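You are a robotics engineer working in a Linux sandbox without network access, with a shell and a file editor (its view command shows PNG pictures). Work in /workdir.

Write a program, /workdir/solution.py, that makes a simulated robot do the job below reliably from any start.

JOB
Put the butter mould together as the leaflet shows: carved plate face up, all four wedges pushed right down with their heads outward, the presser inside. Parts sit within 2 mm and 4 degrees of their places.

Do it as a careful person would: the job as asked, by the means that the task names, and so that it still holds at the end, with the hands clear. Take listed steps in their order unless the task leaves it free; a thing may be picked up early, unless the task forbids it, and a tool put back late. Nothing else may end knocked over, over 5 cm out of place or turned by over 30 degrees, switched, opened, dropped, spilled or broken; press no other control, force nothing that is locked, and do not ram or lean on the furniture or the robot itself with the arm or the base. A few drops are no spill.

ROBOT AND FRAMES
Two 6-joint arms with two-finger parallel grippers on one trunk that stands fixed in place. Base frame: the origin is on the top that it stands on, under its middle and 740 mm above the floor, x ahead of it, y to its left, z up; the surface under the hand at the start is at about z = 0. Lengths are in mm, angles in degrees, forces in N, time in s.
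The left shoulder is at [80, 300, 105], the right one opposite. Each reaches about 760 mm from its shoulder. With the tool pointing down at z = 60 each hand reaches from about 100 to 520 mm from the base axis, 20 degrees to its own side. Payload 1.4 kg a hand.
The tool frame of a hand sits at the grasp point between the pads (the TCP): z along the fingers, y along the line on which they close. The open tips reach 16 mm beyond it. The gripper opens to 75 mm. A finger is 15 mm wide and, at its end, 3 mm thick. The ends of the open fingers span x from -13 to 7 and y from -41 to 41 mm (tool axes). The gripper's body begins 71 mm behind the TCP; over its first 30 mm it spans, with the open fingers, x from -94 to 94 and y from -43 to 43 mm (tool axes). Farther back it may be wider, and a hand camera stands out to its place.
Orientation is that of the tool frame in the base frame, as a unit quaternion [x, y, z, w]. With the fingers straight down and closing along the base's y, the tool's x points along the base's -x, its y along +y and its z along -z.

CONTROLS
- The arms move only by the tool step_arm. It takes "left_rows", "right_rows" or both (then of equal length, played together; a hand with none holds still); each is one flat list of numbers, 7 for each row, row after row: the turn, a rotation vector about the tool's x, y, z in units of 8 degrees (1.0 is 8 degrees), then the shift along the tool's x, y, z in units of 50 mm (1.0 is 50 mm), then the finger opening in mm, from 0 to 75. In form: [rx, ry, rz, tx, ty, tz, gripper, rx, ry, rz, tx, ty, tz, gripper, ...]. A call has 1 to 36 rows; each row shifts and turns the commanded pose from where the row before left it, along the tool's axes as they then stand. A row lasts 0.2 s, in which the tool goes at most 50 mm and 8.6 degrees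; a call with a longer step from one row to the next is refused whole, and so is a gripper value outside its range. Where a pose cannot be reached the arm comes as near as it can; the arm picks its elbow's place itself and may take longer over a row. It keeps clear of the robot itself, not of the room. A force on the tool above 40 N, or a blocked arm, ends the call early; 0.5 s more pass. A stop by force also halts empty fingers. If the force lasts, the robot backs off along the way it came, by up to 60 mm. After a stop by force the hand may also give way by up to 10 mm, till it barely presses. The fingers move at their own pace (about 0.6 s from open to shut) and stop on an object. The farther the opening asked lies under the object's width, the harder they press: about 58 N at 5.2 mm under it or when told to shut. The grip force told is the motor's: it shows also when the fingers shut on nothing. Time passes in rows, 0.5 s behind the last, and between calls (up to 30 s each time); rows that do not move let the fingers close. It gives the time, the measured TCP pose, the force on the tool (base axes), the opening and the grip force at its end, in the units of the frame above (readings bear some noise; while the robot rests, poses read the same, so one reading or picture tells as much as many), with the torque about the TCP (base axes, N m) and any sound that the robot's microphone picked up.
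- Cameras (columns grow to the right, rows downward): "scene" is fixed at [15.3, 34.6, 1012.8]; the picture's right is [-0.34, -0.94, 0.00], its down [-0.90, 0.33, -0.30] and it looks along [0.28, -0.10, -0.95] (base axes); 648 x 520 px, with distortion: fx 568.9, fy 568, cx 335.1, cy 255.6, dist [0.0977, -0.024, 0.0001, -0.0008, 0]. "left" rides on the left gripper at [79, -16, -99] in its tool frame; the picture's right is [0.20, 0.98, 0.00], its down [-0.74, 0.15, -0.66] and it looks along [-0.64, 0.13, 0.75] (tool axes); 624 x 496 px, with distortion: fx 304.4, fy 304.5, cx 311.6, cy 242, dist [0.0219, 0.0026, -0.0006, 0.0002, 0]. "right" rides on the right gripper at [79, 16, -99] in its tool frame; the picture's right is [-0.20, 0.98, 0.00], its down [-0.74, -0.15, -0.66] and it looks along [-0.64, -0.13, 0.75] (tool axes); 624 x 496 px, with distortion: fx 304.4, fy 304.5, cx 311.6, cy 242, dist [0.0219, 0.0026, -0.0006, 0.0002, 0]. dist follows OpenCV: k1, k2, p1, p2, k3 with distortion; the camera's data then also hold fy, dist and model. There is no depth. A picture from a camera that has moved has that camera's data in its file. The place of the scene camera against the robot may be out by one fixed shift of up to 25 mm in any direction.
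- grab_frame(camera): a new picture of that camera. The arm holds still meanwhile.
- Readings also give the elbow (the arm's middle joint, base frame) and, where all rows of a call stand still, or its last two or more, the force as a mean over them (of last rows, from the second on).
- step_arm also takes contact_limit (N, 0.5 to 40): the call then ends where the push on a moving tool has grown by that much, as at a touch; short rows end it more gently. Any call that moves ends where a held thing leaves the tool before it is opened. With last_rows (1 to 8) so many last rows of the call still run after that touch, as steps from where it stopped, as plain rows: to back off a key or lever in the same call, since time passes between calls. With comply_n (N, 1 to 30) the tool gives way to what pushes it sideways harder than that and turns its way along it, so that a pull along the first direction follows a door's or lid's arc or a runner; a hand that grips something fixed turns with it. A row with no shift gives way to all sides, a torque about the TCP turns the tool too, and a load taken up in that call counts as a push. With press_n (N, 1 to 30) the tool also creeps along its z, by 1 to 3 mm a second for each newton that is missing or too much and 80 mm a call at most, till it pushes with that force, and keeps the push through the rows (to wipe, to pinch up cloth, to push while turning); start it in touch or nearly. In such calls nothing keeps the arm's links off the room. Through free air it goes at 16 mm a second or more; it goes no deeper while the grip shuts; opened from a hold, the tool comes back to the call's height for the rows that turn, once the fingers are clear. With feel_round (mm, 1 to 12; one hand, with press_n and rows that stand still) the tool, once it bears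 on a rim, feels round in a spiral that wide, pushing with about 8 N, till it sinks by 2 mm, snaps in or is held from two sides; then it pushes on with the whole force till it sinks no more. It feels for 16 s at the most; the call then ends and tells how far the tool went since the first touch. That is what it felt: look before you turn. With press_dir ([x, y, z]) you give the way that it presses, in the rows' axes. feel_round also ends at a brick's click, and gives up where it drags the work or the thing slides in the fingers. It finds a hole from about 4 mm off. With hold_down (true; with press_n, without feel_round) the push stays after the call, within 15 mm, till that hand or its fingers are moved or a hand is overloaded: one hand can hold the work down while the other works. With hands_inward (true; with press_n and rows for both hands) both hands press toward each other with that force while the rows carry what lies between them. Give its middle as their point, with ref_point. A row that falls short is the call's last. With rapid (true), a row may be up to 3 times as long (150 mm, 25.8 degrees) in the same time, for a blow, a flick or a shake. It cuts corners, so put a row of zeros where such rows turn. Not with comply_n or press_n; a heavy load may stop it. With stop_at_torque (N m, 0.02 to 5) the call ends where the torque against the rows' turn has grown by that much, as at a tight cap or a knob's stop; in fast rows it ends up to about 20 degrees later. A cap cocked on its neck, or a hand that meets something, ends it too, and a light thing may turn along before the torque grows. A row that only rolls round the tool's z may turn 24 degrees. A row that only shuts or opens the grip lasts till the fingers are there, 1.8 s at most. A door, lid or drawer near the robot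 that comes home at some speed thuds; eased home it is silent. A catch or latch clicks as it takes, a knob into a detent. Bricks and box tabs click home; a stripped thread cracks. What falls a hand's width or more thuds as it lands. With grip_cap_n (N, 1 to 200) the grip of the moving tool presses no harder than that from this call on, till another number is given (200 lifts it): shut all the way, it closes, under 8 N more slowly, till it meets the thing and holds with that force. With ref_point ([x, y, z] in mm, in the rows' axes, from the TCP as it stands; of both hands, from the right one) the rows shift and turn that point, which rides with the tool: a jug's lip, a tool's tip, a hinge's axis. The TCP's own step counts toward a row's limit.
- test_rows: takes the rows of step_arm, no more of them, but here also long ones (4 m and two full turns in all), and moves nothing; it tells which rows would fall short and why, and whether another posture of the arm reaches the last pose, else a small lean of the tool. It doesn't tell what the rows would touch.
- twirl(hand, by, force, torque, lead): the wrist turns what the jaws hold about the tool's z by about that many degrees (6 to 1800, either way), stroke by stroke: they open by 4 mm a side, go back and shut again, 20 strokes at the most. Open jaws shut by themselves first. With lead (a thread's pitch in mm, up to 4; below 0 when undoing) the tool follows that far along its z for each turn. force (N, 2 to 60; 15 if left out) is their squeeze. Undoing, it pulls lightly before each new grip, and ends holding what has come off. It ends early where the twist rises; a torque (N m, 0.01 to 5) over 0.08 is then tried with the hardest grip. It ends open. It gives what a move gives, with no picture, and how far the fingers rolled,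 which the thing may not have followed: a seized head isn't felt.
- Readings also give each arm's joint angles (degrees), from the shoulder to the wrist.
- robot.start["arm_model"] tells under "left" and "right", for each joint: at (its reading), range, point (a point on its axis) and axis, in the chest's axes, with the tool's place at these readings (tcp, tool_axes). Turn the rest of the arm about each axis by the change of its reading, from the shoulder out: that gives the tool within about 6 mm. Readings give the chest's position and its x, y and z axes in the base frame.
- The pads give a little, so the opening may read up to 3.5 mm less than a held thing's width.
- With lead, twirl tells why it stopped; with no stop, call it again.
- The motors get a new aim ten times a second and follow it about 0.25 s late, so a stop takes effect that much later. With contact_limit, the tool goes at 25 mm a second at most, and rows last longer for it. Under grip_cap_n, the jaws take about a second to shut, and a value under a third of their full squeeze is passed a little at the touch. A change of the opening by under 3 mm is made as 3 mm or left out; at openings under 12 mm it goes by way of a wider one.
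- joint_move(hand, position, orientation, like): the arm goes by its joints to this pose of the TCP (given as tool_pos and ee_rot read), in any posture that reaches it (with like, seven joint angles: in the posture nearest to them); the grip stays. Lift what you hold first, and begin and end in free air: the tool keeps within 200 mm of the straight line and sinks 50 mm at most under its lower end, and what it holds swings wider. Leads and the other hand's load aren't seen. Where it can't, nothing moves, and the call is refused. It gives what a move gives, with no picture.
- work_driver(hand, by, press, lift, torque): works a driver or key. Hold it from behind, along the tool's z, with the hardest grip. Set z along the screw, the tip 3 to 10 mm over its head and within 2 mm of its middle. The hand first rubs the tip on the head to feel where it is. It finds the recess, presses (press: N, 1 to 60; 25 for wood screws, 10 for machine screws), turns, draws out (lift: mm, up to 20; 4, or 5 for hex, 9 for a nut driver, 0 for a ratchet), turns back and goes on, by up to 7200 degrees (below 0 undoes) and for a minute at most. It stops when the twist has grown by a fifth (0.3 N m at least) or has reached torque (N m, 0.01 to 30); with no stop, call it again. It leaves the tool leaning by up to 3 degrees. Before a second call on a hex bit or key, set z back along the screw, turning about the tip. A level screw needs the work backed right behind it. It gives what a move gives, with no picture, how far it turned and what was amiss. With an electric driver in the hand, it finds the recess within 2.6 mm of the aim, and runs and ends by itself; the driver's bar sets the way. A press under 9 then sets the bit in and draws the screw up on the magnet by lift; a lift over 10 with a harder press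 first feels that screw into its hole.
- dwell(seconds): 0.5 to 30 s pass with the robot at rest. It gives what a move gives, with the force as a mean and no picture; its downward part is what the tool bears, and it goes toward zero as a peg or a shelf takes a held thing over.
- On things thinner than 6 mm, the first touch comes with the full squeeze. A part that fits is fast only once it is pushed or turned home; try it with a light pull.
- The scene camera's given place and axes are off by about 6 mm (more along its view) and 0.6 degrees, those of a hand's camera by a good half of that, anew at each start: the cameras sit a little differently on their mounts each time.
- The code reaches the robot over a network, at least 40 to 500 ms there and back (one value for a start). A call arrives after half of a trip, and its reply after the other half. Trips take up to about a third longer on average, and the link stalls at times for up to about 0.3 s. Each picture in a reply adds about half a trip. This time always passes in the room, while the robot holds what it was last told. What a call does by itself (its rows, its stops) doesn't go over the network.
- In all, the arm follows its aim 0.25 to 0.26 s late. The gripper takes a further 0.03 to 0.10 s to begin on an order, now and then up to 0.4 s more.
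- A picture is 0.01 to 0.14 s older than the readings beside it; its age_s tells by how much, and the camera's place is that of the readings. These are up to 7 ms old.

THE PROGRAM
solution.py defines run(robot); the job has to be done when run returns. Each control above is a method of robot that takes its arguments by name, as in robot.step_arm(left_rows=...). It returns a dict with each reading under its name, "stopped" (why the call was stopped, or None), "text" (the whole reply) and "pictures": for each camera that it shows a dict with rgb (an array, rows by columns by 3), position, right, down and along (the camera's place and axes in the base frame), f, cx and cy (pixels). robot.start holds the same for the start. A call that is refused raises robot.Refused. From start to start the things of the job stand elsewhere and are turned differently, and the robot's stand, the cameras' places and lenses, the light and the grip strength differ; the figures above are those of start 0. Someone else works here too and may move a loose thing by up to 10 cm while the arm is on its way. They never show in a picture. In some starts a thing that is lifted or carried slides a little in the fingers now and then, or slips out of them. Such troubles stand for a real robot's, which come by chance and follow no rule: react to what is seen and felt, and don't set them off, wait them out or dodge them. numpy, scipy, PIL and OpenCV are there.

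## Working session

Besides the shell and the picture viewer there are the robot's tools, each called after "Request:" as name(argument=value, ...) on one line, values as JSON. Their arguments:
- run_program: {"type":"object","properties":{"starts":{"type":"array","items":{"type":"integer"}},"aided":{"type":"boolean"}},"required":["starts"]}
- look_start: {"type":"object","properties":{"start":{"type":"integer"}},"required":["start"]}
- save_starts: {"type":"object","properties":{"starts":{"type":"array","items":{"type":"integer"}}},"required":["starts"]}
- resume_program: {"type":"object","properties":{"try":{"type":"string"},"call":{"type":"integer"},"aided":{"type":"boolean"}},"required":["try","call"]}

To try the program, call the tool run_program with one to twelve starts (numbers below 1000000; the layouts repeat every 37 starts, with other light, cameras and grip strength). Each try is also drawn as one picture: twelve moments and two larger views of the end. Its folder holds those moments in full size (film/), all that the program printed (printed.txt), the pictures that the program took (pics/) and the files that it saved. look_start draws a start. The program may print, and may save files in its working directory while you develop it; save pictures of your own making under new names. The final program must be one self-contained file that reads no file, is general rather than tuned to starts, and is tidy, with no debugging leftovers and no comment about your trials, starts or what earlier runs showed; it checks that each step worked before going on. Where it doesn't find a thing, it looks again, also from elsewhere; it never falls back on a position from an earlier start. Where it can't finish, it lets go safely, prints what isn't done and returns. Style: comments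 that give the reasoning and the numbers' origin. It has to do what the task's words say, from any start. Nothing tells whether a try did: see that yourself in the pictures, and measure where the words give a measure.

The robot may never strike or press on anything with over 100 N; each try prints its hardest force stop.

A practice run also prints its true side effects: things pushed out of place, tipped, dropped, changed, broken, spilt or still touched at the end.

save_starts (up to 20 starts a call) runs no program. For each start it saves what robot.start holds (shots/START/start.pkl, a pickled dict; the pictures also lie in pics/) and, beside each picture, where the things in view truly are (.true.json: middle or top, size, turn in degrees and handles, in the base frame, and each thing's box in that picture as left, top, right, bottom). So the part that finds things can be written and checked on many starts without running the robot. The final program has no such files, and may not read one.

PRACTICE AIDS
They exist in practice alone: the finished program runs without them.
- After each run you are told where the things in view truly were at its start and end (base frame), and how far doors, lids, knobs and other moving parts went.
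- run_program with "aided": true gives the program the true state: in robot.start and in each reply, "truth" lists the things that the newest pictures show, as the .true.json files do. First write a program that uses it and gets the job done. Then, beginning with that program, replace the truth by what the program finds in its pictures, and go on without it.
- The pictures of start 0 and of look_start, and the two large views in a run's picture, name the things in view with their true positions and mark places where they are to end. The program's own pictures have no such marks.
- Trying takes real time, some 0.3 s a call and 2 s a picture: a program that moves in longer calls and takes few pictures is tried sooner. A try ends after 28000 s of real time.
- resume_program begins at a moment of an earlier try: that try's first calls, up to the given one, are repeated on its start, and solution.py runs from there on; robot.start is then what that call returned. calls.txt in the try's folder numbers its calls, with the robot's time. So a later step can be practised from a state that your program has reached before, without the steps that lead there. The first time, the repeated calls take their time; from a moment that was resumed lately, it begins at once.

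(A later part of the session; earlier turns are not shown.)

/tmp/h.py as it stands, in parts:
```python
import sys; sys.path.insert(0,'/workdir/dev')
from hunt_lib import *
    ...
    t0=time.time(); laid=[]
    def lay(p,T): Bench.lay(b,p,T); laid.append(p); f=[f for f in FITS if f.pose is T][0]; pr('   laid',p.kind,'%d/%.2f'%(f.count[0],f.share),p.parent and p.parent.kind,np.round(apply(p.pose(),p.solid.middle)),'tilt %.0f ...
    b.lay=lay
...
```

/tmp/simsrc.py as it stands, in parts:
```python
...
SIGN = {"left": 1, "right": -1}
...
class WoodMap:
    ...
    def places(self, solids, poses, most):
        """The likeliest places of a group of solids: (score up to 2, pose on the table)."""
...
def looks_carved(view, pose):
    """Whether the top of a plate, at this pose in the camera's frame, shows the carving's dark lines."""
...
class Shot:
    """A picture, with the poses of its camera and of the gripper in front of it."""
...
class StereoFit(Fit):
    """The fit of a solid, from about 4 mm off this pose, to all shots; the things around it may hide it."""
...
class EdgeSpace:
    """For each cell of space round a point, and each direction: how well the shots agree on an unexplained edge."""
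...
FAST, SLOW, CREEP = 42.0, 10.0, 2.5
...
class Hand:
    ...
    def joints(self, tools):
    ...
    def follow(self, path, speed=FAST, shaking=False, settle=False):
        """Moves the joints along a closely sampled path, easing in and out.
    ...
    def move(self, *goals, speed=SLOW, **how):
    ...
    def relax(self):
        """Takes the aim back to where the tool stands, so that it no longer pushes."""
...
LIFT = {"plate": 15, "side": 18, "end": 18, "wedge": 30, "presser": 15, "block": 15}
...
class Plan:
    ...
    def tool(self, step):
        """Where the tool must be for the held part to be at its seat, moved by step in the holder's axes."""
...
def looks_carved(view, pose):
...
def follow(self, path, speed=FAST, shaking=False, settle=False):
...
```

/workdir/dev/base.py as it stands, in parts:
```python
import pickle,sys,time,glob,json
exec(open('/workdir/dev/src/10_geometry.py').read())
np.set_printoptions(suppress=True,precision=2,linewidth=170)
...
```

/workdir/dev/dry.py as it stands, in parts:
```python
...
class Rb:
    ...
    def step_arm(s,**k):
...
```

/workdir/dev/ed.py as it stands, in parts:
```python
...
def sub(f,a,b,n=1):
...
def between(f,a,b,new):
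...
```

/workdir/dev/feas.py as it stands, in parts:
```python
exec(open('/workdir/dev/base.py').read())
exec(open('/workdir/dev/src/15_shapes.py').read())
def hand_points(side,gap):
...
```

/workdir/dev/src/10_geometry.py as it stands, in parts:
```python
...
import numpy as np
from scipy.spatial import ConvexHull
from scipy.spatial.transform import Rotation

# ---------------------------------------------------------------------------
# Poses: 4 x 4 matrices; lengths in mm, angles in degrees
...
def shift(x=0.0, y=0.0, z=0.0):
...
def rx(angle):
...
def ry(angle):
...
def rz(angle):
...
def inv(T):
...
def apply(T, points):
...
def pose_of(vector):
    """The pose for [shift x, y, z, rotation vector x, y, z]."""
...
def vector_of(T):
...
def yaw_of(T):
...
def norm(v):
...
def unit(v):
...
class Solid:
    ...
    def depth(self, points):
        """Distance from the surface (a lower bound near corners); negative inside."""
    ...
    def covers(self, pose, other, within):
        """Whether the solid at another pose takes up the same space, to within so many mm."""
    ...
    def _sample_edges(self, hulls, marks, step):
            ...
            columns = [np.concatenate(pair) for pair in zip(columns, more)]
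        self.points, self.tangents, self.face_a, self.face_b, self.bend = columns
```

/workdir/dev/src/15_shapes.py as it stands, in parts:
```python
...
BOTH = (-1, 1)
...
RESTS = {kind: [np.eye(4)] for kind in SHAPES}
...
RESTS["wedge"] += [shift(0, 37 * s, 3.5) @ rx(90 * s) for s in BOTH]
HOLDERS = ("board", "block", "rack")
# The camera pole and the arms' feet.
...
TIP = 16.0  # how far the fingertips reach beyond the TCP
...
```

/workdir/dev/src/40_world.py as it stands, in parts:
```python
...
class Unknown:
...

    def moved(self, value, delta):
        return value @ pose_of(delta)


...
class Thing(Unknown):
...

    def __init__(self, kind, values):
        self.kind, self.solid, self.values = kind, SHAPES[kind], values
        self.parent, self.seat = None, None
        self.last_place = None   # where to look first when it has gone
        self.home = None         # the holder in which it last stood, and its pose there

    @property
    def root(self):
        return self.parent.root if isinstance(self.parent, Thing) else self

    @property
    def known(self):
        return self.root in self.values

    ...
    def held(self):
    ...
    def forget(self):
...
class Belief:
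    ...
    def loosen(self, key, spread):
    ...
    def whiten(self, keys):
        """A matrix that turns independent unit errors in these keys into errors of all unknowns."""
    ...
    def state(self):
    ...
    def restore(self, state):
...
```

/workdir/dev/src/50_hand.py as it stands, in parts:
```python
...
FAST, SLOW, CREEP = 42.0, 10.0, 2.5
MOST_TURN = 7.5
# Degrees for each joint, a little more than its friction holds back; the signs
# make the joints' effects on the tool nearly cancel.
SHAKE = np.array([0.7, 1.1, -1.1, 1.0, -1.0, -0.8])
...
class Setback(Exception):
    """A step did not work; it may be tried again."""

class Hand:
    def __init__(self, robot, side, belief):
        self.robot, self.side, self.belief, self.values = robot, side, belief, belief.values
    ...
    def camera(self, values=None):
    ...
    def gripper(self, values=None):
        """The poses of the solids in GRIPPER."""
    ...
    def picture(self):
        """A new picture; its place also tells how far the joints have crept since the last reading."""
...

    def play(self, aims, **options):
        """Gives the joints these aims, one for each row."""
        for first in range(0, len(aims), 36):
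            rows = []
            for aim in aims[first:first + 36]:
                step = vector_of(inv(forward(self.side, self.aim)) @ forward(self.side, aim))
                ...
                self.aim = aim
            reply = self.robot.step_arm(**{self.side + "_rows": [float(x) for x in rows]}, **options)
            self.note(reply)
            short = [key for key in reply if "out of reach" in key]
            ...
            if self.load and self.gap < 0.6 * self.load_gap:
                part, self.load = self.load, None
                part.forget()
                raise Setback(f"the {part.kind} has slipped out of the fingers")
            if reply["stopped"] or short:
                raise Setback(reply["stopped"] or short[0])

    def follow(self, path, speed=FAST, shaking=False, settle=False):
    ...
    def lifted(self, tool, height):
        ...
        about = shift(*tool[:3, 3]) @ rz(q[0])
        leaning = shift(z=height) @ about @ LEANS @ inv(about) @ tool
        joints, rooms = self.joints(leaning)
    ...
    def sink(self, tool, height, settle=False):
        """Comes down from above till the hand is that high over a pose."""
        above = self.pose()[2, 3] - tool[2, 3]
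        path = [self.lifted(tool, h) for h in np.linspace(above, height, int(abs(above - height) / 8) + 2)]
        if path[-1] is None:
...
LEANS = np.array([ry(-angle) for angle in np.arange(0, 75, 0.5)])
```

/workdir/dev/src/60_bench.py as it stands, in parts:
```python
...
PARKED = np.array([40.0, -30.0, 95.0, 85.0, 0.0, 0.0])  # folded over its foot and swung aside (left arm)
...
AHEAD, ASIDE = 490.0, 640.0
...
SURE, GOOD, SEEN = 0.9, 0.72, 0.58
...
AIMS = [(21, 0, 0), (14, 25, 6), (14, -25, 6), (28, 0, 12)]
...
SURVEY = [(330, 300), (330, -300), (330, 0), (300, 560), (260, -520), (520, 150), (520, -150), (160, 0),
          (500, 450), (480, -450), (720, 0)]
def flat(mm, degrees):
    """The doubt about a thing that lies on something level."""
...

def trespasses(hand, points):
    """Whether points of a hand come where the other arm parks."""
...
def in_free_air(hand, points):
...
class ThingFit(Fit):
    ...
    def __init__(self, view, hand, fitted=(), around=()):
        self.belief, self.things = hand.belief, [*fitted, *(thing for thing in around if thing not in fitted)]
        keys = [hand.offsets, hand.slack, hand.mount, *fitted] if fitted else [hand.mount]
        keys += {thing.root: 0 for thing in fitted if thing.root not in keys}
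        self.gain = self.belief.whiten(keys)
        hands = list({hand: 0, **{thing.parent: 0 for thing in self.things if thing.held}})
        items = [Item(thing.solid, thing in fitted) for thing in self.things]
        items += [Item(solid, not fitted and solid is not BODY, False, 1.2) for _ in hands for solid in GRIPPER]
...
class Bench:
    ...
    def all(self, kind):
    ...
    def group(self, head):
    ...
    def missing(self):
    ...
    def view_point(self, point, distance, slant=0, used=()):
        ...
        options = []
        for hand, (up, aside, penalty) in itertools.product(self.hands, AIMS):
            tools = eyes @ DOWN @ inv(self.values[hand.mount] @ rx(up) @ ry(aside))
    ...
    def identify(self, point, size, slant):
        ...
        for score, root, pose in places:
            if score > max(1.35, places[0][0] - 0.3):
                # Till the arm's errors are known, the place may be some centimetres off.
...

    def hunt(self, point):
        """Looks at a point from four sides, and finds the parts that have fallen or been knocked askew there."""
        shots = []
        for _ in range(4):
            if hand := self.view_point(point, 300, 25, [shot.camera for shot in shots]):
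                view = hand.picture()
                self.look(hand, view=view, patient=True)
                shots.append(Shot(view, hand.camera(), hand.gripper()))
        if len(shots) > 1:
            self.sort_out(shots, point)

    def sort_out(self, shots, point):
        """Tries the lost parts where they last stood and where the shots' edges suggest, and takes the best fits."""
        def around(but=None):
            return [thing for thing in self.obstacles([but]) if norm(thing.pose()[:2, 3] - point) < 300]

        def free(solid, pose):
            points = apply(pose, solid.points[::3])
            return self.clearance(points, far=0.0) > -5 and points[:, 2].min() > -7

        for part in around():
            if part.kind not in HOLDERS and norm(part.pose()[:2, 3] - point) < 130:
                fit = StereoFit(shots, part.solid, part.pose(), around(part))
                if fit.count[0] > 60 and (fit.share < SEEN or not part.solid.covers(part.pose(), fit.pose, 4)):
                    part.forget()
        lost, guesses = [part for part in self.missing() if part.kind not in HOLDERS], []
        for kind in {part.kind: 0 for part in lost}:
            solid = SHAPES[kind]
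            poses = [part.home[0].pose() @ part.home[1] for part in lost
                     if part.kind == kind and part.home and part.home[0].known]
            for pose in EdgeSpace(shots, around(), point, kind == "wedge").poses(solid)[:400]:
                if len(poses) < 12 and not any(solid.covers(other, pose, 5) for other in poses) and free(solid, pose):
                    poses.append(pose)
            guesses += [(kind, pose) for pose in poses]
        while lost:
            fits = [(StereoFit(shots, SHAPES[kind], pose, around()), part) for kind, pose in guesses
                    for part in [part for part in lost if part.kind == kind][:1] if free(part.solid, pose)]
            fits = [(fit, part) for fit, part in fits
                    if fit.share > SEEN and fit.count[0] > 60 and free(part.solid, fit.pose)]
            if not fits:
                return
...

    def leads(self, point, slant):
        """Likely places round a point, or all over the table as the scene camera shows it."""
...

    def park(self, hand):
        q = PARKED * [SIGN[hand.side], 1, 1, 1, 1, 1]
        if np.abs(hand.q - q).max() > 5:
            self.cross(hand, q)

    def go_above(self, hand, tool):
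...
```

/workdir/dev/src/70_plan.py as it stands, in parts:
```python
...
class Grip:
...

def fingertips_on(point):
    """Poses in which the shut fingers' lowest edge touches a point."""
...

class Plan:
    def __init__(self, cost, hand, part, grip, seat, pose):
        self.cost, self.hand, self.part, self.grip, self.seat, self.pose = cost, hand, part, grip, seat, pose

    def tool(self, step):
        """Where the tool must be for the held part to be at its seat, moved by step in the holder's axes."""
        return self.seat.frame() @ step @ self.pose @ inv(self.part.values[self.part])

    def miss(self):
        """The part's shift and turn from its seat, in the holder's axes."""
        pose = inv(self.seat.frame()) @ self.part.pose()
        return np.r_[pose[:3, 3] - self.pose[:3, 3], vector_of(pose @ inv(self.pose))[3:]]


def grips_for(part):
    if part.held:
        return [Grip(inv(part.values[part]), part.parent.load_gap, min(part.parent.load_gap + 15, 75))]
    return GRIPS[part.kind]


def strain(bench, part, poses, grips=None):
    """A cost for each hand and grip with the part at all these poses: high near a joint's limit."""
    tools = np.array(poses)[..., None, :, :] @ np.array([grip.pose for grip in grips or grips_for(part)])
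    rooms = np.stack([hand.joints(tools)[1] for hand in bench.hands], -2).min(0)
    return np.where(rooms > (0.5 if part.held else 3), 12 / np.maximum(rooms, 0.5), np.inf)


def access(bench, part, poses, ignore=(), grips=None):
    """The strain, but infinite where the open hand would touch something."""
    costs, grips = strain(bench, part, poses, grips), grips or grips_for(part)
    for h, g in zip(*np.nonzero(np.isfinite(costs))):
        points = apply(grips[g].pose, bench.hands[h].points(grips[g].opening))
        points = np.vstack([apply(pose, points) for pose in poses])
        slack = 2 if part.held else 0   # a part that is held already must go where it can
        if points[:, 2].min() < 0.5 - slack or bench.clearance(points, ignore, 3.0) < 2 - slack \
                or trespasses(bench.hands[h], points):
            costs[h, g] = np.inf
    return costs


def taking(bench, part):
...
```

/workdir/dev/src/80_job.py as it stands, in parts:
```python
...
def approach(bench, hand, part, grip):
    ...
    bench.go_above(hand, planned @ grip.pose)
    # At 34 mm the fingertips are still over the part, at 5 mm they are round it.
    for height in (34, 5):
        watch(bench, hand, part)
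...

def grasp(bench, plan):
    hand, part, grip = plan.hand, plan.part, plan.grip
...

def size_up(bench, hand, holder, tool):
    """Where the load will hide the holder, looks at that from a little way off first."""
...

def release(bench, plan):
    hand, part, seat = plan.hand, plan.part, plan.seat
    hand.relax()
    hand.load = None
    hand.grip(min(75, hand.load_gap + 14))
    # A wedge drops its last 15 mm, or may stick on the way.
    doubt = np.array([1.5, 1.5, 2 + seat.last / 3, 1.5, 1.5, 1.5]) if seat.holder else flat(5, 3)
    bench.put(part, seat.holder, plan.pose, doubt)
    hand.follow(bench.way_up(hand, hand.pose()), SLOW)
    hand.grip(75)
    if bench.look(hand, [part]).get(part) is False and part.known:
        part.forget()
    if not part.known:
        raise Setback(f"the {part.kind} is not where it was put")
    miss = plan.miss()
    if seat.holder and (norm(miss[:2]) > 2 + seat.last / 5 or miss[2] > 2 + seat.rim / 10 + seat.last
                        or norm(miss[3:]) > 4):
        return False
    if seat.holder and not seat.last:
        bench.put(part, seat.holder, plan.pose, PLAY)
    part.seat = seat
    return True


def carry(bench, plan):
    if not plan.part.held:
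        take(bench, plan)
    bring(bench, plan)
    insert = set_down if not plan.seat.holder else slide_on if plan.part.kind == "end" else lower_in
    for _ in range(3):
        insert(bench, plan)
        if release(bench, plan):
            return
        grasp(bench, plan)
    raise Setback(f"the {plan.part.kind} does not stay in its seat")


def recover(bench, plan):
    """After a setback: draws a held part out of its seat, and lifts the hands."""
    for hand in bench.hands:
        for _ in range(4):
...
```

```bash
cd /workdir; cat > /tmp/e.py <<'E'
import sys; sys.path.insert(0,'/workdir/dev')
from ed import *
sub('10_geometry.py','''        self.points, self.tangents, self.face_a, self.face_b, self.bend = columns
''','''        self.points, self.tangents, self.face_a, self.face_b, self.bend = columns
        self.core = (self.points - 3.4 * (self.face_a + self.face_b))[self.bend > 80][::2]   # 3.4 mm under the skin
''')
# ---- hand
sub('50_hand.py','''                part, self.load = self.load, None
                part.forget()
''','''                part, self.load = self.load, None
                part.forget()
                # The stop comes about two rows after the slip.
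                row = max(np.abs(np.array(aims) - self.q).max(1).argmin() - 2, 0)
                part.last_place += (self.pose(q=aims[row]) - self.pose())[:2, 3]
''')
sub('50_hand.py','''class Hand:
''','''def way_off(tool):
    """The direction nearest to straight up in which open fingers slide off what is between them."""
    return unit(np.array([0, 0, 1.001]) - tool[2, 1] * tool[:3, 1])


class Hand:
''')
sub('50_hand.py','''        leaning = shift(z=height) @ about @ LEANS''','''        first = min(height, OVER)
        leaning = shift(*first * way_off(tool)) @ shift(z=height - first) @ about @ LEANS''')
sub('50_hand.py','''        above = self.pose()[2, 3] - tool[2, 3]
''','''        above = norm((self.pose() - tool)[:3, 3])
''')
sub('50_hand.py','''MOST_TURN = 7.5
''','''MOST_TURN = 7.5
OVER = 34.0   # so far short of a grip, the fingertips are still clear of the part
''')
sub('50_hand.py','''            reply = self.robot.step_arm(**{self.side + "_rows": [float(x) for x in rows]}, **options)
''','''            try:
                reply = self.robot.step_arm(**{self.side + "_rows": [float(x) for x in rows]})
            except self.robot.Refused as reason:
                self.aim = before
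                raise Setback(str(reason)) from reason
''')
sub('50_hand.py','''            rows = []
''','''            rows, before = [], self.aim
''')
sub('50_hand.py','def play(self, aims, **options):','def play(self, aims):')
sub('40_world.py','''        self.parent, self.seat = None, None
''','''        self.parent, self.seat, self.grip = None, None, None
''')
sub('40_world.py','''    def moved(self, value, delta):
        # A held''','''    @property
    def fallen(self):
        return self.pose()[2, 2] < 0.95   # leaning by more than the 18 degrees that a slot allows

    def moved(self, value, delta):
        # A held''')
# ---- bench
sub('60_bench.py','''        keys = [hand.offsets, hand.slack, hand.mount, *fitted] if fitted else [hand.mount]
        keys += {thing.root: 0 for thing in fitted if thing.root not in keys}
        self.gain = self.belief.whiten(keys)
        hands = list({hand: 0, **{thing.parent: 0 for thing in self.things if thing.held}})
''','''        hands = list(dict.fromkeys([hand, *(thing.parent for thing in self.things if thing.held)]))
        keys = [hand.mount, *dict.fromkeys([*fitted, *(thing.root for thing in fitted)])]
        keys += [key for h in hands for key in (h.offsets, h.slack) if fitted]
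        self.gain = self.belief.whiten(keys)
''')
sub('60_bench.py','''        for hand, (up, aside, penalty) in itertools.product(self.hands, AIMS):''',
'''        for hand, (up, aside, penalty) in itertools.product([hand for hand in self.hands if not hand.load], AIMS):''')
between('60_bench.py','    def hunt(self, point):','    def leads(','''    def hunt(self, point):
        """Looks at a point from four sides, and finds the parts that have fallen or been knocked askew there."""
        shots = []
        for _ in range(4):
            if hand := self.view_point(point, 300, 25, [shot.camera for shot in shots]):
                view = hand.picture()
                self.look(hand, view=view, patient=True)
                shots.append(Shot(view, hand.camera(), hand.gripper()))
        if len(shots) > 1:
            self.sort_out(shots, point)

    def sort_out(self, shots, point):
        """Tries the lost parts where they last stood and where the shots' edges suggest, and takes the best fits."""
        def around(*but):
            return [thing for thing in self.obstacles(but) if norm(thing.pose()[:2, 3] - point) < 300]

        def has_room(part, pose):
            # The block's shape lacks its slots.
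            ignore = [self.block] if part.kind == "wedge" and pose[2, 2] > 0.97 else []
            core = apply(pose, part.solid.core)
            return self.clearance(core, ignore, 0.0) > -2 and core[:, 2].min() > -4

        for part in around():
            if part.kind not in HOLDERS and norm(part.pose()[:2, 3] - point) < 130:
                fit = StereoFit(shots, part.solid, part.pose(), around(part))
                if fit.count[0] > 100 and (fit.share < SEEN or not part.solid.covers(part.pose(), fit.pose, 4)):
                    part.forget()
        lost = [part for part in self.missing() if part.kind not in HOLDERS and part.last_place is not None]
        guesses = {part.kind: [] for part in lost}
        for part in lost:
            if part.home and part.home[0].known:
                guesses[part.kind].append(part.home[0].pose() @ part.home[1])
        for part in {part.kind: part for part in lost}.values():
            poses = guesses[part.kind]
            for pose in EdgeSpace(shots, around(), point, part.kind == "wedge").poses(part.solid)[:400]:
                if len(poses) < 12 and not any(part.solid.covers(other, pose, 5) for other in poses) \\
                        and has_room(part, pose):
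                    poses.append(pose)
        while lost:
            fits = [(StereoFit(shots, part.solid, pose, around()), part)
                    for part in {part.kind: part for part in lost}.values()
                    for pose in guesses[part.kind] if has_room(part, pose)]
            fits = [(fit, part) for fit, part in fits
                    if fit.share > (SEEN + GOOD) / 2 and fit.count[0] > 100 and has_room(part, fit.pose)]
            if not fits:
                return
            fit, part = max(fits, key=lambda pair: pair[0].merit)
            self.lay(part, self.right_way_up(part, fit.pose, shots))
            lost.remove(part)

    @staticmethod
    def right_way_up(part, pose, shots):
        """A side or the plate has the same outline upside down."""
        if part.kind not in ("side", "plate"):
            return pose
        # A side that has toppled has its foot nearer to where it stood.
        flip = shift(*part.solid.middle) @ rx(180) @ shift(*-part.solid.middle)
        up, down = sorted((pose, pose @ flip), key=lambda T: norm(T[:2, 3] - part.last_place) - 200 * T[2, 2])
        blank = part.kind == "plate" and not any(looks_carved(shot.view, inv(shot.camera) @ up) for shot in shots)
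        return down if blank else up

    def lay(self, part, pose):
        """Takes a part to be at about this pose: in or on a holder, flat on the table, or leaning."""
        middle, lowest = apply(pose, part.solid.middle), apply(pose, part.solid.corners)[:, 2].min()
        for holder in self.obstacles():
            over = apply(inv(holder.pose()), middle)
            if holder.kind in HOLDERS and holder.solid.depth(np.array([*over[:2], 2])) < 0:
                return self.put(part, holder, inv(holder.pose()) @ pose, np.full(6, 1.5))
        for rest, half in itertools.product(RESTS[part.kind], (0,) if part.kind == "wedge" else (0, 180)):
            spot = pose @ rz(half) @ inv(rest)
            if lowest < 5 and spot[2, 2] > 0.995:
                level = rz(yaw_of(spot)) @ rest
                level[:2, 3] += (middle - apply(level, part.solid.middle))[:2]
                return self.put(part, None, level, flat(2, 2))
        return self.put(part, None, shift(z=-lowest * (lowest < 5)) @ pose, np.full(6, 1.5))

    def search(self, wanted):
        """Finds those of the wanted things whose places are not known.

        A part that was lost is hunted for where it was last. Then the scene camera, and the hands from here
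        and there, give leads. A thing in full view scores about 1.8; a second round, from lower down, takes
        up weaker leads.
        """
        points = [thing.last_place for thing in self.missing() if thing.last_place is not None]
        for slant, enough, kinds in ((0, 1.6, TOPPLING), (30, 1.42, LIFT)):
            for thing in wanted:
                if not thing.known and thing.root.kind in kinds and thing.last_place is not None:
                    self.hunt(thing.last_place)
            for point in [None, *points, *np.array(SURVEY)]:
                if all(thing.known for thing in wanted):
                    return
                tried = []
                for score, root, pose in self.leads(point, slant):
                    lead = apply(pose, root.solid.middle)[:2]
                    if score > enough and not root.known and all(norm(lead - other) > 80 for other in tried) \\
                            and self.clearance(np.array([[*lead, 5]])) > 5:
                        tried.append(lead)
                        if root.kind in TOPPLING:
                            self.hunt(lead)
                        else:
                            self.identify(lead, root.solid.radius, slant + 25)
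        for thing in wanted:
            if not thing.known:
                raise Setback(f"the {thing.root.kind} is nowhere to be seen")

''')
sub('60_bench.py','((0, 1.6, TOPPLING), (30, 1.42, LIFT))','((0, 1.6, TOPPLING), (30, 1.42, (*TOPPLING, "plate", "presser")))')
sub('60_bench.py','if score > max(1.35, places[0][0] - 0.3):','if score > max(1.35, places[0][0] - 0.3) and root.kind not in TOPPLING:')
sub('15_shapes.py','''HOLDERS = ("board", "block", "rack")''','''HOLDERS, TOPPLING = ("board", "block", "rack"), ("side", "end", "wedge")''')
sub('60_bench.py','''    def park(self, hand):
        q = PARKED * [SIGN[hand.side], 1, 1, 1, 1, 1]
        if np.abs(hand.q - q).max() > 5:
            self.cross(hand, q)
''','''    def park(self, hand):
        if np.abs(hand.q - parked(hand)).max() > 5:
            self.cross(hand, parked(hand))
''')
sub('60_bench.py','''def trespasses(''','''def parked(hand):
    return PARKED * [SIGN[hand.side], 1, 1, 1, 1, 1]


def trespasses(''')
E
python3 /tmp/e.py; cd /tmp/w; export OMP_NUM_THREADS=1; sed -i "s/part.kind in('side','end'): part.home.*/part.kind: part.last_place=D['site']/; s/f=\[f for f in FITS if f.pose is T\]\[0\]/f=max([f for f in FITS if p.solid is f.items[0].solid and p.solid.covers(f.pose,T,1)],key=lambda f:f.merit)/; s/apply(g.pose,p.solid.points)/apply(g.pose,p.solid.core)/" /tmp/h.py; python3 /tmp/h.py "[(S,0) for S in (24,26,27)]+[(S,2) for S in range(18,30)]" /tmp/w/a.jpg > /tmp/w/a.txt 2>&1 & python3 /tmp/h.py "[(S,1) for S in range(18,30)]" /tmp/w/b.jpg > /tmp/w/b.txt 2>&1; wait; cat /tmp/w/a.txt /tmp/w/b.txt | cut -c1-150
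```

```text
24 0 side
   laid side 903/0.77 rack [368. 252.  40.] tilt 56 others ['972/0.68', '968/0.57']
   laid side 802/0.82 rack [398. 278.  44.] tilt 13 others []
   12s ['FORGET c0 t0 side [391.45 275.98   7.99]'] missing []
   truth [([374.0, 247.0, 39.0], 54)]
   truth [([403.0, 272.0, 44.0], 14)]
26 0 end
   laid end 866/0.84 None [356. 159.  51.] tilt 29 others ['636/0.38', '628/0.37']
   12s ['FORGET c0 t0 end [392.88 204.35   8.05]'] missing ['end']
   truth [([354.0, 170.0, 51.0], 30)]
27 0 side
   laid side 800/0.68 rack [313. 260.  44.] tilt 0 others ['855/0.21']
   11s [] missing []
   truth [([316.0, 263.0, 43.0], 0)]
19 2 presser
   laid presser 850/0.85 None [ 306. -542.   42.] tilt 0 others []
   10s [] missing ['end', 'wedge']
   truth [([313.0, -539.0, 42.0], 0)]
21 2 presser
   laid presser 808/0.92 None [ 372. -457.   42.] tilt 0 others []
   9s [] missing ['end', 'wedge']
   truth [([370.0, -460.0, 42.0], 0)]
22 2 plate
   laid plate 655/0.89 None [ 301. -230.    6.] tilt 0 others []
   12s [] missing ['side', 'wedge']
   truth [([281.0, -237.0, 6.0], 0)]
24 2 presser
   laid presser 863/0.83 None [ 275. -461.   42.] tilt 0 others []
   12s [] missing ['side', 'wedge']
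   truth [([264.0, -465.0, 42.0], 0)]
25 2 plate
   laid plate 697/0.91 None [ 306. -286.    6.] tilt 0 others []
   12s [] missing ['side', 'wedge']
   truth [([311.0, -279.0, 6.0], 0)]
26 2 presser
   laid presser 782/0.87 None [ 281. -418.   42.] tilt 0 others []
   11s [] missing ['end', 'wedge']
   truth []
27 2 plate
   laid plate 733/0.93 None [ 390. -282.    6.] tilt 0 others []
   12s [] missing ['side', 'wedge']
   truth [([379.0, -288.0, 6.0], 0)]
28 2 presser
   laid presser 887/0.87 None [ 318. -316.   42.] tilt 0 others []
   9s [] missing ['side', 'wedge']
   truth [([318.0, -316.0, 42.0], 0)]
29 2 plate
   laid plate 728/0.91 None [ 330. -233.    6.] tilt 0 others []
   9s [] missing ['end', 'wedge']
   truth [([331.0, -233.0, 6.0], 0)]
18 1 wedge
   laid wedge 312/0.82 None [ 371. -217.    4.] tilt 90 others []
   11s [] missing ['end']
   truth [([371.0, -217.0, 4.0], 90)]
19 1 wedge
   laid wedge 429/0.91 None [ 410. -222.    4.] tilt 90 others []
   11s [] missing ['end']
   truth [([416.0, -219.0, 4.0], 90)]
20 1 wedge
   laid wedge 218/0.95 block [ 414. -170.   42.] tilt 1 others []
   10s [] missing ['side']
   truth [([415.0, -172.0, 43.0], 1)]
21 1 wedge
   laid wedge 242/0.86 block [ 484. -245.   43.] tilt 1 others ['166/0.45', '181/0.39']
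   10s [] missing ['end']
   truth [([484.0, -247.0, 43.0], 1)]
22 1 wedge
   laid wedge 421/0.93 None [ 374. -250.   21.] tilt 119 others []
   11s [] missing ['side']
   truth [([355.0, -260.0, 21.0], 119)]
24 1 wedge
   laid wedge 226/0.90 block [ 434. -207.   43.] tilt 1 others ['305/0.18', '305/0.18']
   12s [] missing ['side']
   truth [([428.0, -215.0, 43.0], 1)]
25 1 wedge
   laid wedge 230/0.95 block [ 449. -250.   43.] tilt 1 others []
   10s [] missing ['side']
   truth [([453.0, -239.0, 43.0], 1)]
26 1 wedge
   laid wedge 300/0.91 None [ 452. -306.   10.] tilt 89 others []
   9s [] missing ['end']
   truth []
27 1 wedge
   laid wedge 331/0.96 None [ 362. -342.    4.] tilt 90 others []
   10s [] missing ['side']
   truth [([352.0, -346.0, 4.0], 90)]
28 1 wedge
   laid wedge 250/0.90 block [ 431. -140.   42.] tilt 1 others []
   11s [] missing ['side']
   truth [([430.0, -140.0, 43.0], 1)]
29 1 wedge
   laid wedge 256/0.93 block [ 474. -224.   43.] tilt 1 others ['247/0.35']
   9s [] missing ['end']
   truth [([475.0, -225.0, 43.0], 1)]
```

```bash
cd /workdir; cat > /tmp/e.py <<'E'
import sys; sys.path.insert(0,'/workdir/dev')
from ed import *
between('60_bench.py','''        lost = [part for part in self.missing() if part.kind not in HOLDERS and''','''    @staticmethod
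    def right_way_up''','''        while lost := [part for part in self.missing() if part.kind not in HOLDERS and part.last_place is not None]:
            fits = []
            for part in {part.kind: part for part in lost}.values():
                poses = [like.home[0].pose() @ like.home[1] for like in lost
                         if like.kind == part.kind and like.home and like.home[0].known]
                for pose in EdgeSpace(shots, around(), point, part.kind == "wedge").poses(part.solid)[:400]:
                    if len(poses) < 12 and not any(part.solid.covers(other, pose, 5) for other in poses) \\
                            and has_room(part, pose):
                        poses.append(pose)
                fits += [(StereoFit(shots, part.solid, pose, around()), part) for pose in poses]
            fits = [(fit, part) for fit, part in fits
                    if fit.share > (SEEN + GOOD) / 2 and fit.count[0] > 100 and has_room(part, fit.pose)]
            if not fits:
                return
            fit, part = max(fits, key=lambda pair: pair[0].merit)
            self.lay(part, self.right_way_up(part, fit.pose, shots))

''')
sub('70_plan.py','''def fingertips_on(point):''','''def pinches(points, closing, width, opening, penalty=0.0):
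    """Grips from all round that close on these points along the y axis of the turn closing; deep ones are firmer."""
    return [Grip(shift(*point) @ closing @ rz(half) @ ry(angle) @ shift(z=depth - TIP), width, opening,
                 penalty + 6 / (2 + depth))
            for point in points for half in (0, 180) for angle in range(0, 360, 15) for depth in (0, 2, 5, 10)]


# Ways to take a part that has fallen; the other hand then takes it over. The
# penalties grow with the leverage that the part's weight has on the pads.
LENGTHWISE, THROUGH, UPRIGHT = rz(90), np.eye(4), rx(90)
PICKS = {
    "plate": pinches([(s * 45, 0, 5.5) for s in BOTH], THROUGH, 56, 75)
    + pinches([(s * 63, 0, 5.5) for s in BOTH], UPRIGHT, 11, 28),
    "side": pinches([(s * 40, 0, 35) for s in BOTH], UPRIGHT, 70, 75, 3)
    + pinches([(s * 81, 0, 35.2) for s in BOTH], UPRIGHT, 24, 40, 5)
    + pinches([(s * 55, 0, z) for s in BOTH for z in (7, 63)], THROUGH, 15, 30, 2),
    # The mortises take the fingertips.
    "end": pinches([(0, 0, 30)], LENGTHWISE, 56.8, 67)
    + pinches([(s * 52.3, 0, 30) for s in BOTH], LENGTHWISE, 15.4, 26, 3)
    + pinches([(s * 53, 0, z) for s in BOTH for z in (8, 53)] + [(0, 0, 7)], THROUGH, 14, 30, 2),
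    # The shaft tapers by 6.8 degrees.
    "wedge": pinches([(5.2, 0, 26)], ry(3.4) @ LENGTHWISE, 10.4, 24) + pinches([(5.2, 0, 26)], THROUGH, 7, 22)
    + pinches([(9.8, 0, 56)], LENGTHWISE, 19.6, 33) + pinches([(9.8, 0, 56)], THROUGH, 7, 22),
    "presser": pinches([(s * 45, 0, 7) for s in BOTH], THROUGH, 56, 75)
    + pinches([(s * 62, 0, 6)  for s in BOTH], UPRIGHT, 12, 28),
    "block": [],
}


def fingertips_on(point):''')
sub('70_plan.py','(s * 62, 0, 6)  for','(s * 62, 0, 6) for')
between('70_plan.py','class Plan:',None,'''class Plan:
    """A hand's grip on a part, and the seat and pose to take it to; without a seat it is only picked up."""

    def __init__(self, cost, hand, part, grip, seat=None, pose=None):
        self.cost, self.hand, self.part, self.grip, self.seat, self.pose = cost, hand, part, grip, seat, pose

    def tool(self, step):
        """Where the tool must be for the held part to be at its seat, moved by step in the holder's axes."""
        return self.seat.frame() @ step @ self.pose @ inv(self.part.values[self.part])

    def miss(self):
        """The part's shift and turn from its seat, in the holder's axes."""
        pose = inv(self.seat.frame()) @ self.part.pose()
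        return np.r_[pose[:3, 3] - self.pose[:3, 3], vector_of(pose @ inv(self.pose))[3:]]

    def begun(self):
        """Whether the part is somewhere between its seat's gate and the seat."""
        miss, gate = self.miss(), self.seat.gate
        along = np.clip(miss[:3] @ gate / (gate @ gate), 0, 0.92)
        return norm(miss[:3] - along * gate) < 5 and norm(miss[3:]) < 10

    def done(self):
        """Whether the part is in its seat, as far as pictures tell; they show heights less well."""
        miss, seat = self.miss(), self.seat
        return norm(miss[:2]) < 2 + seat.last / 5 and miss[2] < 2 + seat.rim / 10 + seat.last and norm(miss[3:]) < 4


def grips_for(part):
    if part.held:
        return [Grip(inv(part.values[part]), part.grip.width, min(part.grip.width + 14, 75))]
    return GRIPS[part.kind]


def strain(bench, part, poses, grips=None):
    """A cost for each hand and grip with the part at all these poses: high near a joint's limit."""
    tools = np.array(poses)[..., None, :, :] @ np.array([grip.pose for grip in grips or grips_for(part)])
    rooms = np.stack([hand.joints(tools)[1] for hand in bench.hands], -2).min(0)
    return np.where(rooms > (0.5 if part.held else 3), 12 / np.maximum(rooms, 0.5), np.inf)


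def access(bench, part, poses, ignore=(), grips=None):
    """The strain, but infinite where the open hand would touch something on the last of its way."""
    costs, grips = strain(bench, part, poses, grips), grips or grips_for(part)
    slack = 2 if part.held else 0   # a part that is held already must go where it can
    for h, g in zip(*np.nonzero(np.isfinite(costs))):
        tools, points = np.array(poses) @ grips[g].pose, bench.hands[h].points(grips[g].opening)
        points = np.vstack([apply(tool, points) for tool in tools]
                           + [apply(tools[-1], points) + height * way_off(tools[-1]) for height in (8, 18, 30)])
        if abs(tools[-1][2, 1]) > 0.85 or points[:, 2].min() < 0.5 - slack or trespasses(bench.hands[h], points) \\
                or bench.clearance(points, ignore, 3.0) < 2 - slack:
            costs[h, g] = np.inf
    return costs


def taking(bench, part, grips=None):
    if part.root.held:
        return np.array([[0.0 if hand is part.parent else np.inf] for hand in bench.hands])
    here, grips = part.pose(), grips or GRIPS[part.kind]
    reaches = [grip.reach for grip in grips]
    lifted = strain(bench, part, [shift(z=LIFT[part.kind]) @ here], reaches)
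    return np.maximum(access(bench, part, [here], (), reaches), lifted) + [grip.cost for grip in grips]


def placing(bench, part, seat, grips=None):
    return np.array([access(bench, part, seat.way_in(pose), bench.group(part), grips) for pose in seat.poses])


def cheapest(bench, part, seat, costs):
    p, h, g = np.unravel_index(costs.argmin(), costs.shape)
    return Plan(costs[p, h, g], bench.hands[h], part, grips_for(part)[g], seat, seat.poses[p])


def free_spots(bench, thing, rest):
    """Poses on the table, between the arms and short of the leaflet, with room for the thing."""
    points = np.vstack([apply(rest @ inv(thing.pose()) @ member.pose(), member.solid.points[::4])
                        for member in bench.group(thing)])
    spots = [shift(x, y) @ rz(yaw) for x in range(190, 400, 40) for y in range(-400, 401, 40)
             for yaw in range(0, 360, 15)]
    return np.array([spot @ rest for spot in spots if apply(spot, points)[:, 0].max() < AHEAD - 40
                     and bench.clearance(apply(spot, points), bench.group(thing), 30) > 25]).reshape(-1, 4, 4)


def detour(bench, mover, part, seats, rest=np.eye(4)):
    """A move to a spot on the table from which the part can reach the seats, or None.

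    The mover is the part itself, or the block in which it stands.
    """
    spots, take = free_spots(bench, mover, rest), taking(bench, mover)
    costs = (strain(bench, mover, [spots, shift(z=25) @ spots]) + take).min((1, 2), initial=np.inf)
    spots, costs = spots[np.isfinite(costs)], costs[np.isfinite(costs)]
    costs += np.linalg.norm(spots[:, :2, 3] - mover.pose()[:2, 3], axis=1) / 200
    if seats and len(spots):
        # What comes next is judged as if the hand had let go.
        before, parent = bench.belief.state(), mover.parent
        there = spots @ inv(mover.pose()) @ part.pose()
        bench.put(mover, None, shift(z=-500), 0)
        again = strain(bench, part, [there, shift(z=LIFT[part.kind]) @ there])
        again += [grip.cost for grip in GRIPS[part.kind]]
        onward = np.array([(again + placing(bench, part, seat).min(0)).min((1, 2)) for seat in seats])
        mover.parent = parent
        bench.belief.restore(before)
        # Serving one seat matters most; failing that, a spot where the next grip is easy helps.
        costs += np.minimum(onward.min(0), 50 + again.min((1, 2))) + np.minimum(onward, 25).sum(0) * (mover is not part)
    for spot in spots[np.argsort(costs)[:40]]:
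        seat = table_seat(mover, spot)
        plan = cheapest(bench, mover, seat, take + placing(bench, mover, seat))
        if np.isfinite(plan.cost):
            return plan
    return None


def direct_plan(bench, parts, seats):
    """The easiest move to a seat. Like parts go to whichever seats leave the easiest moves for all of them."""
    takes = [taking(bench, part) for part in parts]
    places = [placing(bench, parts[0], seat) for seat in seats]
    plans = [[cheapest(bench, part, seat, take + place) for seat, place in zip(seats, places)]
             for part, take in zip(parts, takes)]
    choices = [[row[k] for row, k in zip(plans, order)]
               for order in itertools.permutations(range(len(seats)), len(parts))]
    plan = min(min(choices, key=lambda choice: sum(min(plan.cost, 50) for plan in choice)), key=lambda plan: plan.cost)
    return plan if np.isfinite(plan.cost) else None


# ---------------------------------------------------------------------------
# Planning for a part that has to change hands
# ---------------------------------------------------------------------------

STAND_OFF = 60.0   # how far back along its fingers a hand waits


class Handover:
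    """The part's pose in the air between the arms, and the grip with which the other hand takes it there."""

    def __init__(self, cost, hand, part, grip, pose):
        self.cost, self.hand, self.part, self.grip, self.pose = cost, hand, part, grip, pose


def meeting_poses(part):
    """Poses turned every way, midway between the arms and well over the work."""
    random = np.random.default_rng(0)
    poses = np.tile(np.eye(4), (30000, 1, 1))
    poses[:, :3, :3] = Rotation.from_quat(random.standard_normal((len(poses), 4))).as_matrix()
    poses[:, :3, 3] = random.uniform((240, -60, 170), (400, 60, 330), (len(poses), 3))
    return poses @ shift(*-part.solid.middle)


def way_to_meeting(hand, tool):
    """The joints' path from the parking place to where a hand waits short of a pose."""
    return np.linspace(parked(hand), hand.joints(tool @ shift(z=-STAND_OFF))[0], 40)


def apart(points, others):
    return cKDTree(points).query(others, distance_upper_bound=50)[0].min()


def handover(bench, giver, part, held, wishes):
    """The best way to pass a part, held with that grip, to the other hand; wishes are (cost, grip) for that hand."""
    taker, poses, safe = bench.other(giver), meeting_poses(part), bench.safe_height()

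    def rooms(hand, tools):
        return np.minimum(hand.joints(tools)[1], hand.joints(tools @ shift(z=-STAND_OFF))[1])

    def swept(hand, grip):
        return np.vstack([apply(grip.pose @ shift(z=-back), hand.points(grip.opening)) for back in (0, 15, 35, 60)])

    def arrives(hand, grip, pose, others):
        path = way_to_meeting(hand, pose @ grip.pose)[::3]
        points = np.vstack([apply(hand.pose(q=q), hand.points(grip.opening)) for q in path])
        wrist = apply(pose @ grip.pose, (0, 0, -200))
        return SIGN[hand.side] * wrist[1] > 70 and points[:, 2].min() > safe and in_free_air(hand, points) \\
            and apart(apply(pose, others), points) > 25

    room = rooms(giver, poses @ held.pose)
    poses, room, options = poses[room > 8], room[room > 8], []
    for cost, grip in sorted(wishes, key=lambda wish: wish[0]):
        if options and cost > min(option.cost for option in options):
            break
        if apart(swept(giver, held), swept(taker, grip)) < 10:
            continue
        both = np.minimum(room, rooms(taker, poses @ grip.pose))
        for k in np.argsort(-both)[:8]:
            if both[k] > 8 and apply(poses[k], part.solid.corners)[:, 2].min() > safe and all(
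                    arrives(hand, one, poses[k], np.vstack([part.solid.points, swept(bench.other(hand), other)]))
                    for hand, one, other in ((giver, held, grip), (taker, grip, held))):
                options.append(Handover(cost + 40 / both[k], taker, part, grip, poses[k]))
                break
    return min(options, key=lambda option: option.cost, default=None)


def wishes_for(bench, part, seats):
    """For each hand, (cost, grip) for the grips in which it would be of use to get a part."""
    grips = [grip for grip in GRIPS[part.kind] if grip.reach is grip]
    costs = np.min([placing(bench, part, seat, grips).min(0) for seat in seats], 0)
    if part.kind == "wedge":
        # A wedge can't be stood on the table; it may have to change hands twice.
        spare = [(40, grip) for grip in PICKS["wedge"] if grip.cost < 1 and grip.width < 15 and grip.pose[2, 3] < 35]
    else:
        spare, costs = [], np.minimum(costs, 25)
    return {hand: [(cost + grip.cost, grip) for cost, grip in zip(row, grips) if np.isfinite(cost)] + spare
            for hand, row in zip(bench.hands, costs)}


def picking(bench, part, seats):
    """The best way to pick a part up such that the other hand can take it over, or None."""
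    grips, wishes = PICKS[part.kind], wishes_for(bench, part, seats)
    costs, plans = taking(bench, part, grips), []
    for h, g in zip(*np.unravel_index(np.argsort(costs, None)[:60], costs.shape)):
        hand = bench.hands[h]
        if not np.isfinite(costs[h, g]) or len(plans) > 7:
            break
        if not any(plan.hand is hand and norm(plan.grip.pose - grips[g].pose) < 8 for plan in plans):
            onward = handover(bench, hand, part, grips[g], wishes[bench.other(hand)])
            plans.append(Plan(costs[h, g] + (onward.cost if onward else np.inf), hand, part, grips[g]))
    return min((plan for plan in plans if np.isfinite(plan.cost)), key=lambda plan: plan.cost, default=None)


def next_plan(bench, parts, seats):
    """The next move of a step: a held part first, then one that is part way in, then one that has fallen."""
    for part, seat in itertools.product([part for part in parts if not any(other.held for other in parts)], seats):
        for pose in seat.poses:
            if seat.holder and Plan(0, None, part, None, seat, pose).begun():
                costs = taking(bench, part) + access(bench, part, [seat.frame() @ pose], [part])
                h, g = np.unravel_index(costs.argmin(), costs.shape)
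                if np.isfinite(costs[h, g]):
                    return Plan(costs[h, g], bench.hands[h], part, GRIPS[part.kind][g], seat, pose)
    parts = [part for part in parts if part.held] or [part for part in parts if part.fallen][:1] or parts
    part, plan = parts[0], None
    if not (part.held and part.grip in PICKS[part.kind]):
        mover = bench.block if part.parent is bench.block and not part.fallen else part
        plan = direct_plan(bench, parts, seats) or (mover.kind != "wedge" and detour(bench, mover, part, seats))
    if not plan and part.held:
        plan = handover(bench, part.parent, part, grips_for(part)[0],
                        wishes_for(bench, part, seats)[bench.other(part.parent)])
    elif not plan and PICKS[part.kind]:
        plan = picking(bench, part, seats)
    if not plan:
        raise Setback(f"no hand can move the {part.kind}")
    return plan
''')
sub('10_geometry.py','from scipy.spatial import ConvexHull','from scipy.spatial import ConvexHull, cKDTree')
# ---- job
sub('80_job.py','''    # At 34 mm the fingertips are still over the part, at 5 mm they are round it.
    for height in (34, 5):''','''    # First the fingertips are still over the part, then they are round it.
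    for height in (OVER, 5):''')
between('80_job.py','def grasp(bench, plan):','def size_up','''def close_on(bench, hand, part, grip):
    error = vector_of(inv(hand.pose()) @ part.pose() @ grip.reach.pose)
    hand.grip(0)
    # The pads give, so the opening reads up to 3.5 mm less than the part is wide.
    if not -4 < hand.gap - grip.width < 2.5:
        hand.grip(grip.opening)
        if not part.held:
            part.forget()
        raise Setback(f"the fingers missed the {part.kind}")
    # The pads centre the part and square it up; only its error along them remains.
    bench.put(part, hand, pose_of(error * [1, 0, 1, 0, 1, 0]) @ inv(grip.pose), IN_HAND)
    hand.load, hand.load_gap, part.seat, part.grip = part, hand.gap, None, grip


def grasp(bench, plan):
    approach(bench, plan.hand, plan.part, plan.grip.reach)
    close_on(bench, plan.hand, plan.part, plan.grip)


def take(bench, plan):
    hand, part, holder = plan.hand, plan.part, plan.part.parent
    grasp(bench, plan)
    start = eased = hand.pose()
    if part.kind == "wedge" and holder and not part.fallen:
        # A wedge that is drawn along one wall of its slot can jam there and lift the block.
        mouth = part.pose() @ shift(5, 0, 24)
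        eased = mouth @ ry(-2) @ inv(mouth) @ start
    hand.move(eased, shift(*LIFT[part.kind] * way_off(start)) @ eased, speed=2 * CREEP, shaking=True)
    if holder:
        bench.belief.loosen(holder, flat(1.5, 0.7))
    watch(bench, hand, part)


def hand_over(bench, plan):
    """Holds the part out between the arms, takes it with the other hand, and withdraws the first."""
    taker, giver, part = plan.hand, plan.part.parent, plan.part
    bench.park(taker)
    bench.cross(giver, giver.joints(plan.pose @ inv(bench.values[part]))[0], settle=True)
    bench.look(giver)
    taker.opening = plan.grip.opening
    try:
        taker.follow(way_to_meeting(taker, part.pose() @ plan.grip.pose), FAST / 2, settle=True)
        for back in (OVER, 5, 0):
            if bench.look(taker).get(part) is False:
                raise Setback(f"the {part.kind} is not where the other hand should hold it")
            taker.move(part.pose() @ plan.grip.pose @ shift(z=-back), settle=back > 0, shaking=back == 0)
        opening = part.grip.opening
        close_on(bench, taker, part, plan.grip)
        giver.load = None
        giver.grip(opening)
    finally:
        leaving = giver if taker.load else taker
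        tool = leaving.pose()
        leaving.move(tool @ shift(z=-STAND_OFF))
        leaving.follow(way_to_meeting(leaving, tool)[::-1], FAST / 2)
    watch(bench, taker, part)


''')
between('80_job.py','def release(bench, plan):','# ------','''def release(bench, plan):
    """Lets go, lifts the hand, and tells whether the part is seen in its place."""
    hand, part, seat = plan.hand, plan.part, plan.seat
    hand.relax()
    hand.load = None
    # A wedge drops its last 15 mm, or may stick on the way.
    doubt = np.array([1.5, 1.5, 2 + seat.last / 3, 1.5, 1.5, 1.5]) if seat.holder else flat(5, 3)
    bench.put(part, seat.holder, plan.pose, doubt)
    hand.grip(min(75, part.grip.width + 14))
    hand.follow(bench.way_up(hand, hand.pose()), SLOW)
    hand.grip(75)
    if bench.look(hand, [part]).get(part) is False and part.known:
        part.forget()
    if not part.known:
        raise Setback(f"the {part.kind} is not where it was put")
    if seat.holder and not plan.done():
        return
    if seat.holder and not seat.last:
        bench.put(part, seat.holder, plan.pose, PLAY)
    part.seat = seat


def carry(bench, plan):
    if isinstance(plan, Handover):
        hand_over(bench, plan)
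    elif not plan.seat:
        take(bench, plan)
    else:
        if not plan.part.held and plan.seat.holder and plan.begun():
            grasp(bench, plan)
        else:
            if not plan.part.held:
                take(bench, plan)
            bring(bench, plan)
        (set_down if not plan.seat.holder else slide_on if plan.part.kind == "end" else lower_in)(bench, plan)
        release(bench, plan)


def recover(bench, plan):
    """After a setback: draws a held part out of its seat, and lifts the hands."""
    seat = getattr(plan, "seat", None)
    for hand in bench.hands:
        for _ in range(4):
            try:
                if hand.load:
                    hand.grip(0)   # shows whether the fingers still hold anything
                if seat and seat.holder and seat.holder.known and plan.part is hand.load \\
                        and norm(plan.miss()[:3]) < norm(seat.gate):
                    hand.move(*(plan.tool(shift(*step)) for step in (seat.gate, seat.hover)),
                              speed=2 * CREEP, shaking=True)
                hand.follow(bench.way_up(hand, hand.pose()), 2 * SLOW)
                break
            except Setback:
                continue


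def set_aside(bench, part):
    """Puts a held part down on the table, whichever way the grip allows."""
    for rest in RESTS[part.kind]:
        if plan := detour(bench, part, part, [], rest):
            return carry(bench, plan)
    raise Setback(f"the {part.kind} can't be put down")


''')
E
python3 /tmp/e.py; grep -n "^# The job" -B2 -A70 dev/src/80_job.py | head -20
```

```text
277-
278-# ---------------------------------------------------------------------------
279:# The job
280-# ---------------------------------------------------------------------------
281-
282-SPARE_MOVES = 8  # in one step, for detours and for tries that fail
283-
284-
285-def fill(bench, parts, seats):
286-    """Puts the parts into the seats, planning afresh after each move."""
287-    trouble = None
288-    for spare in range(len(parts) + SPARE_MOVES, -1, -1):
289-        waiting, plan = [part for part in parts if part.seat not in seats], None
290-        if not waiting:
291-            return
292-        if not spare:
293-            raise Setback(trouble or f"the {parts[0].kind} is out of reach")
294-        try:
295-            bench.search([bench.board, *waiting])
296-            plan = next_plan(bench, waiting, [seat for seat in seats if all(seat is not part.seat for part in parts)])
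```

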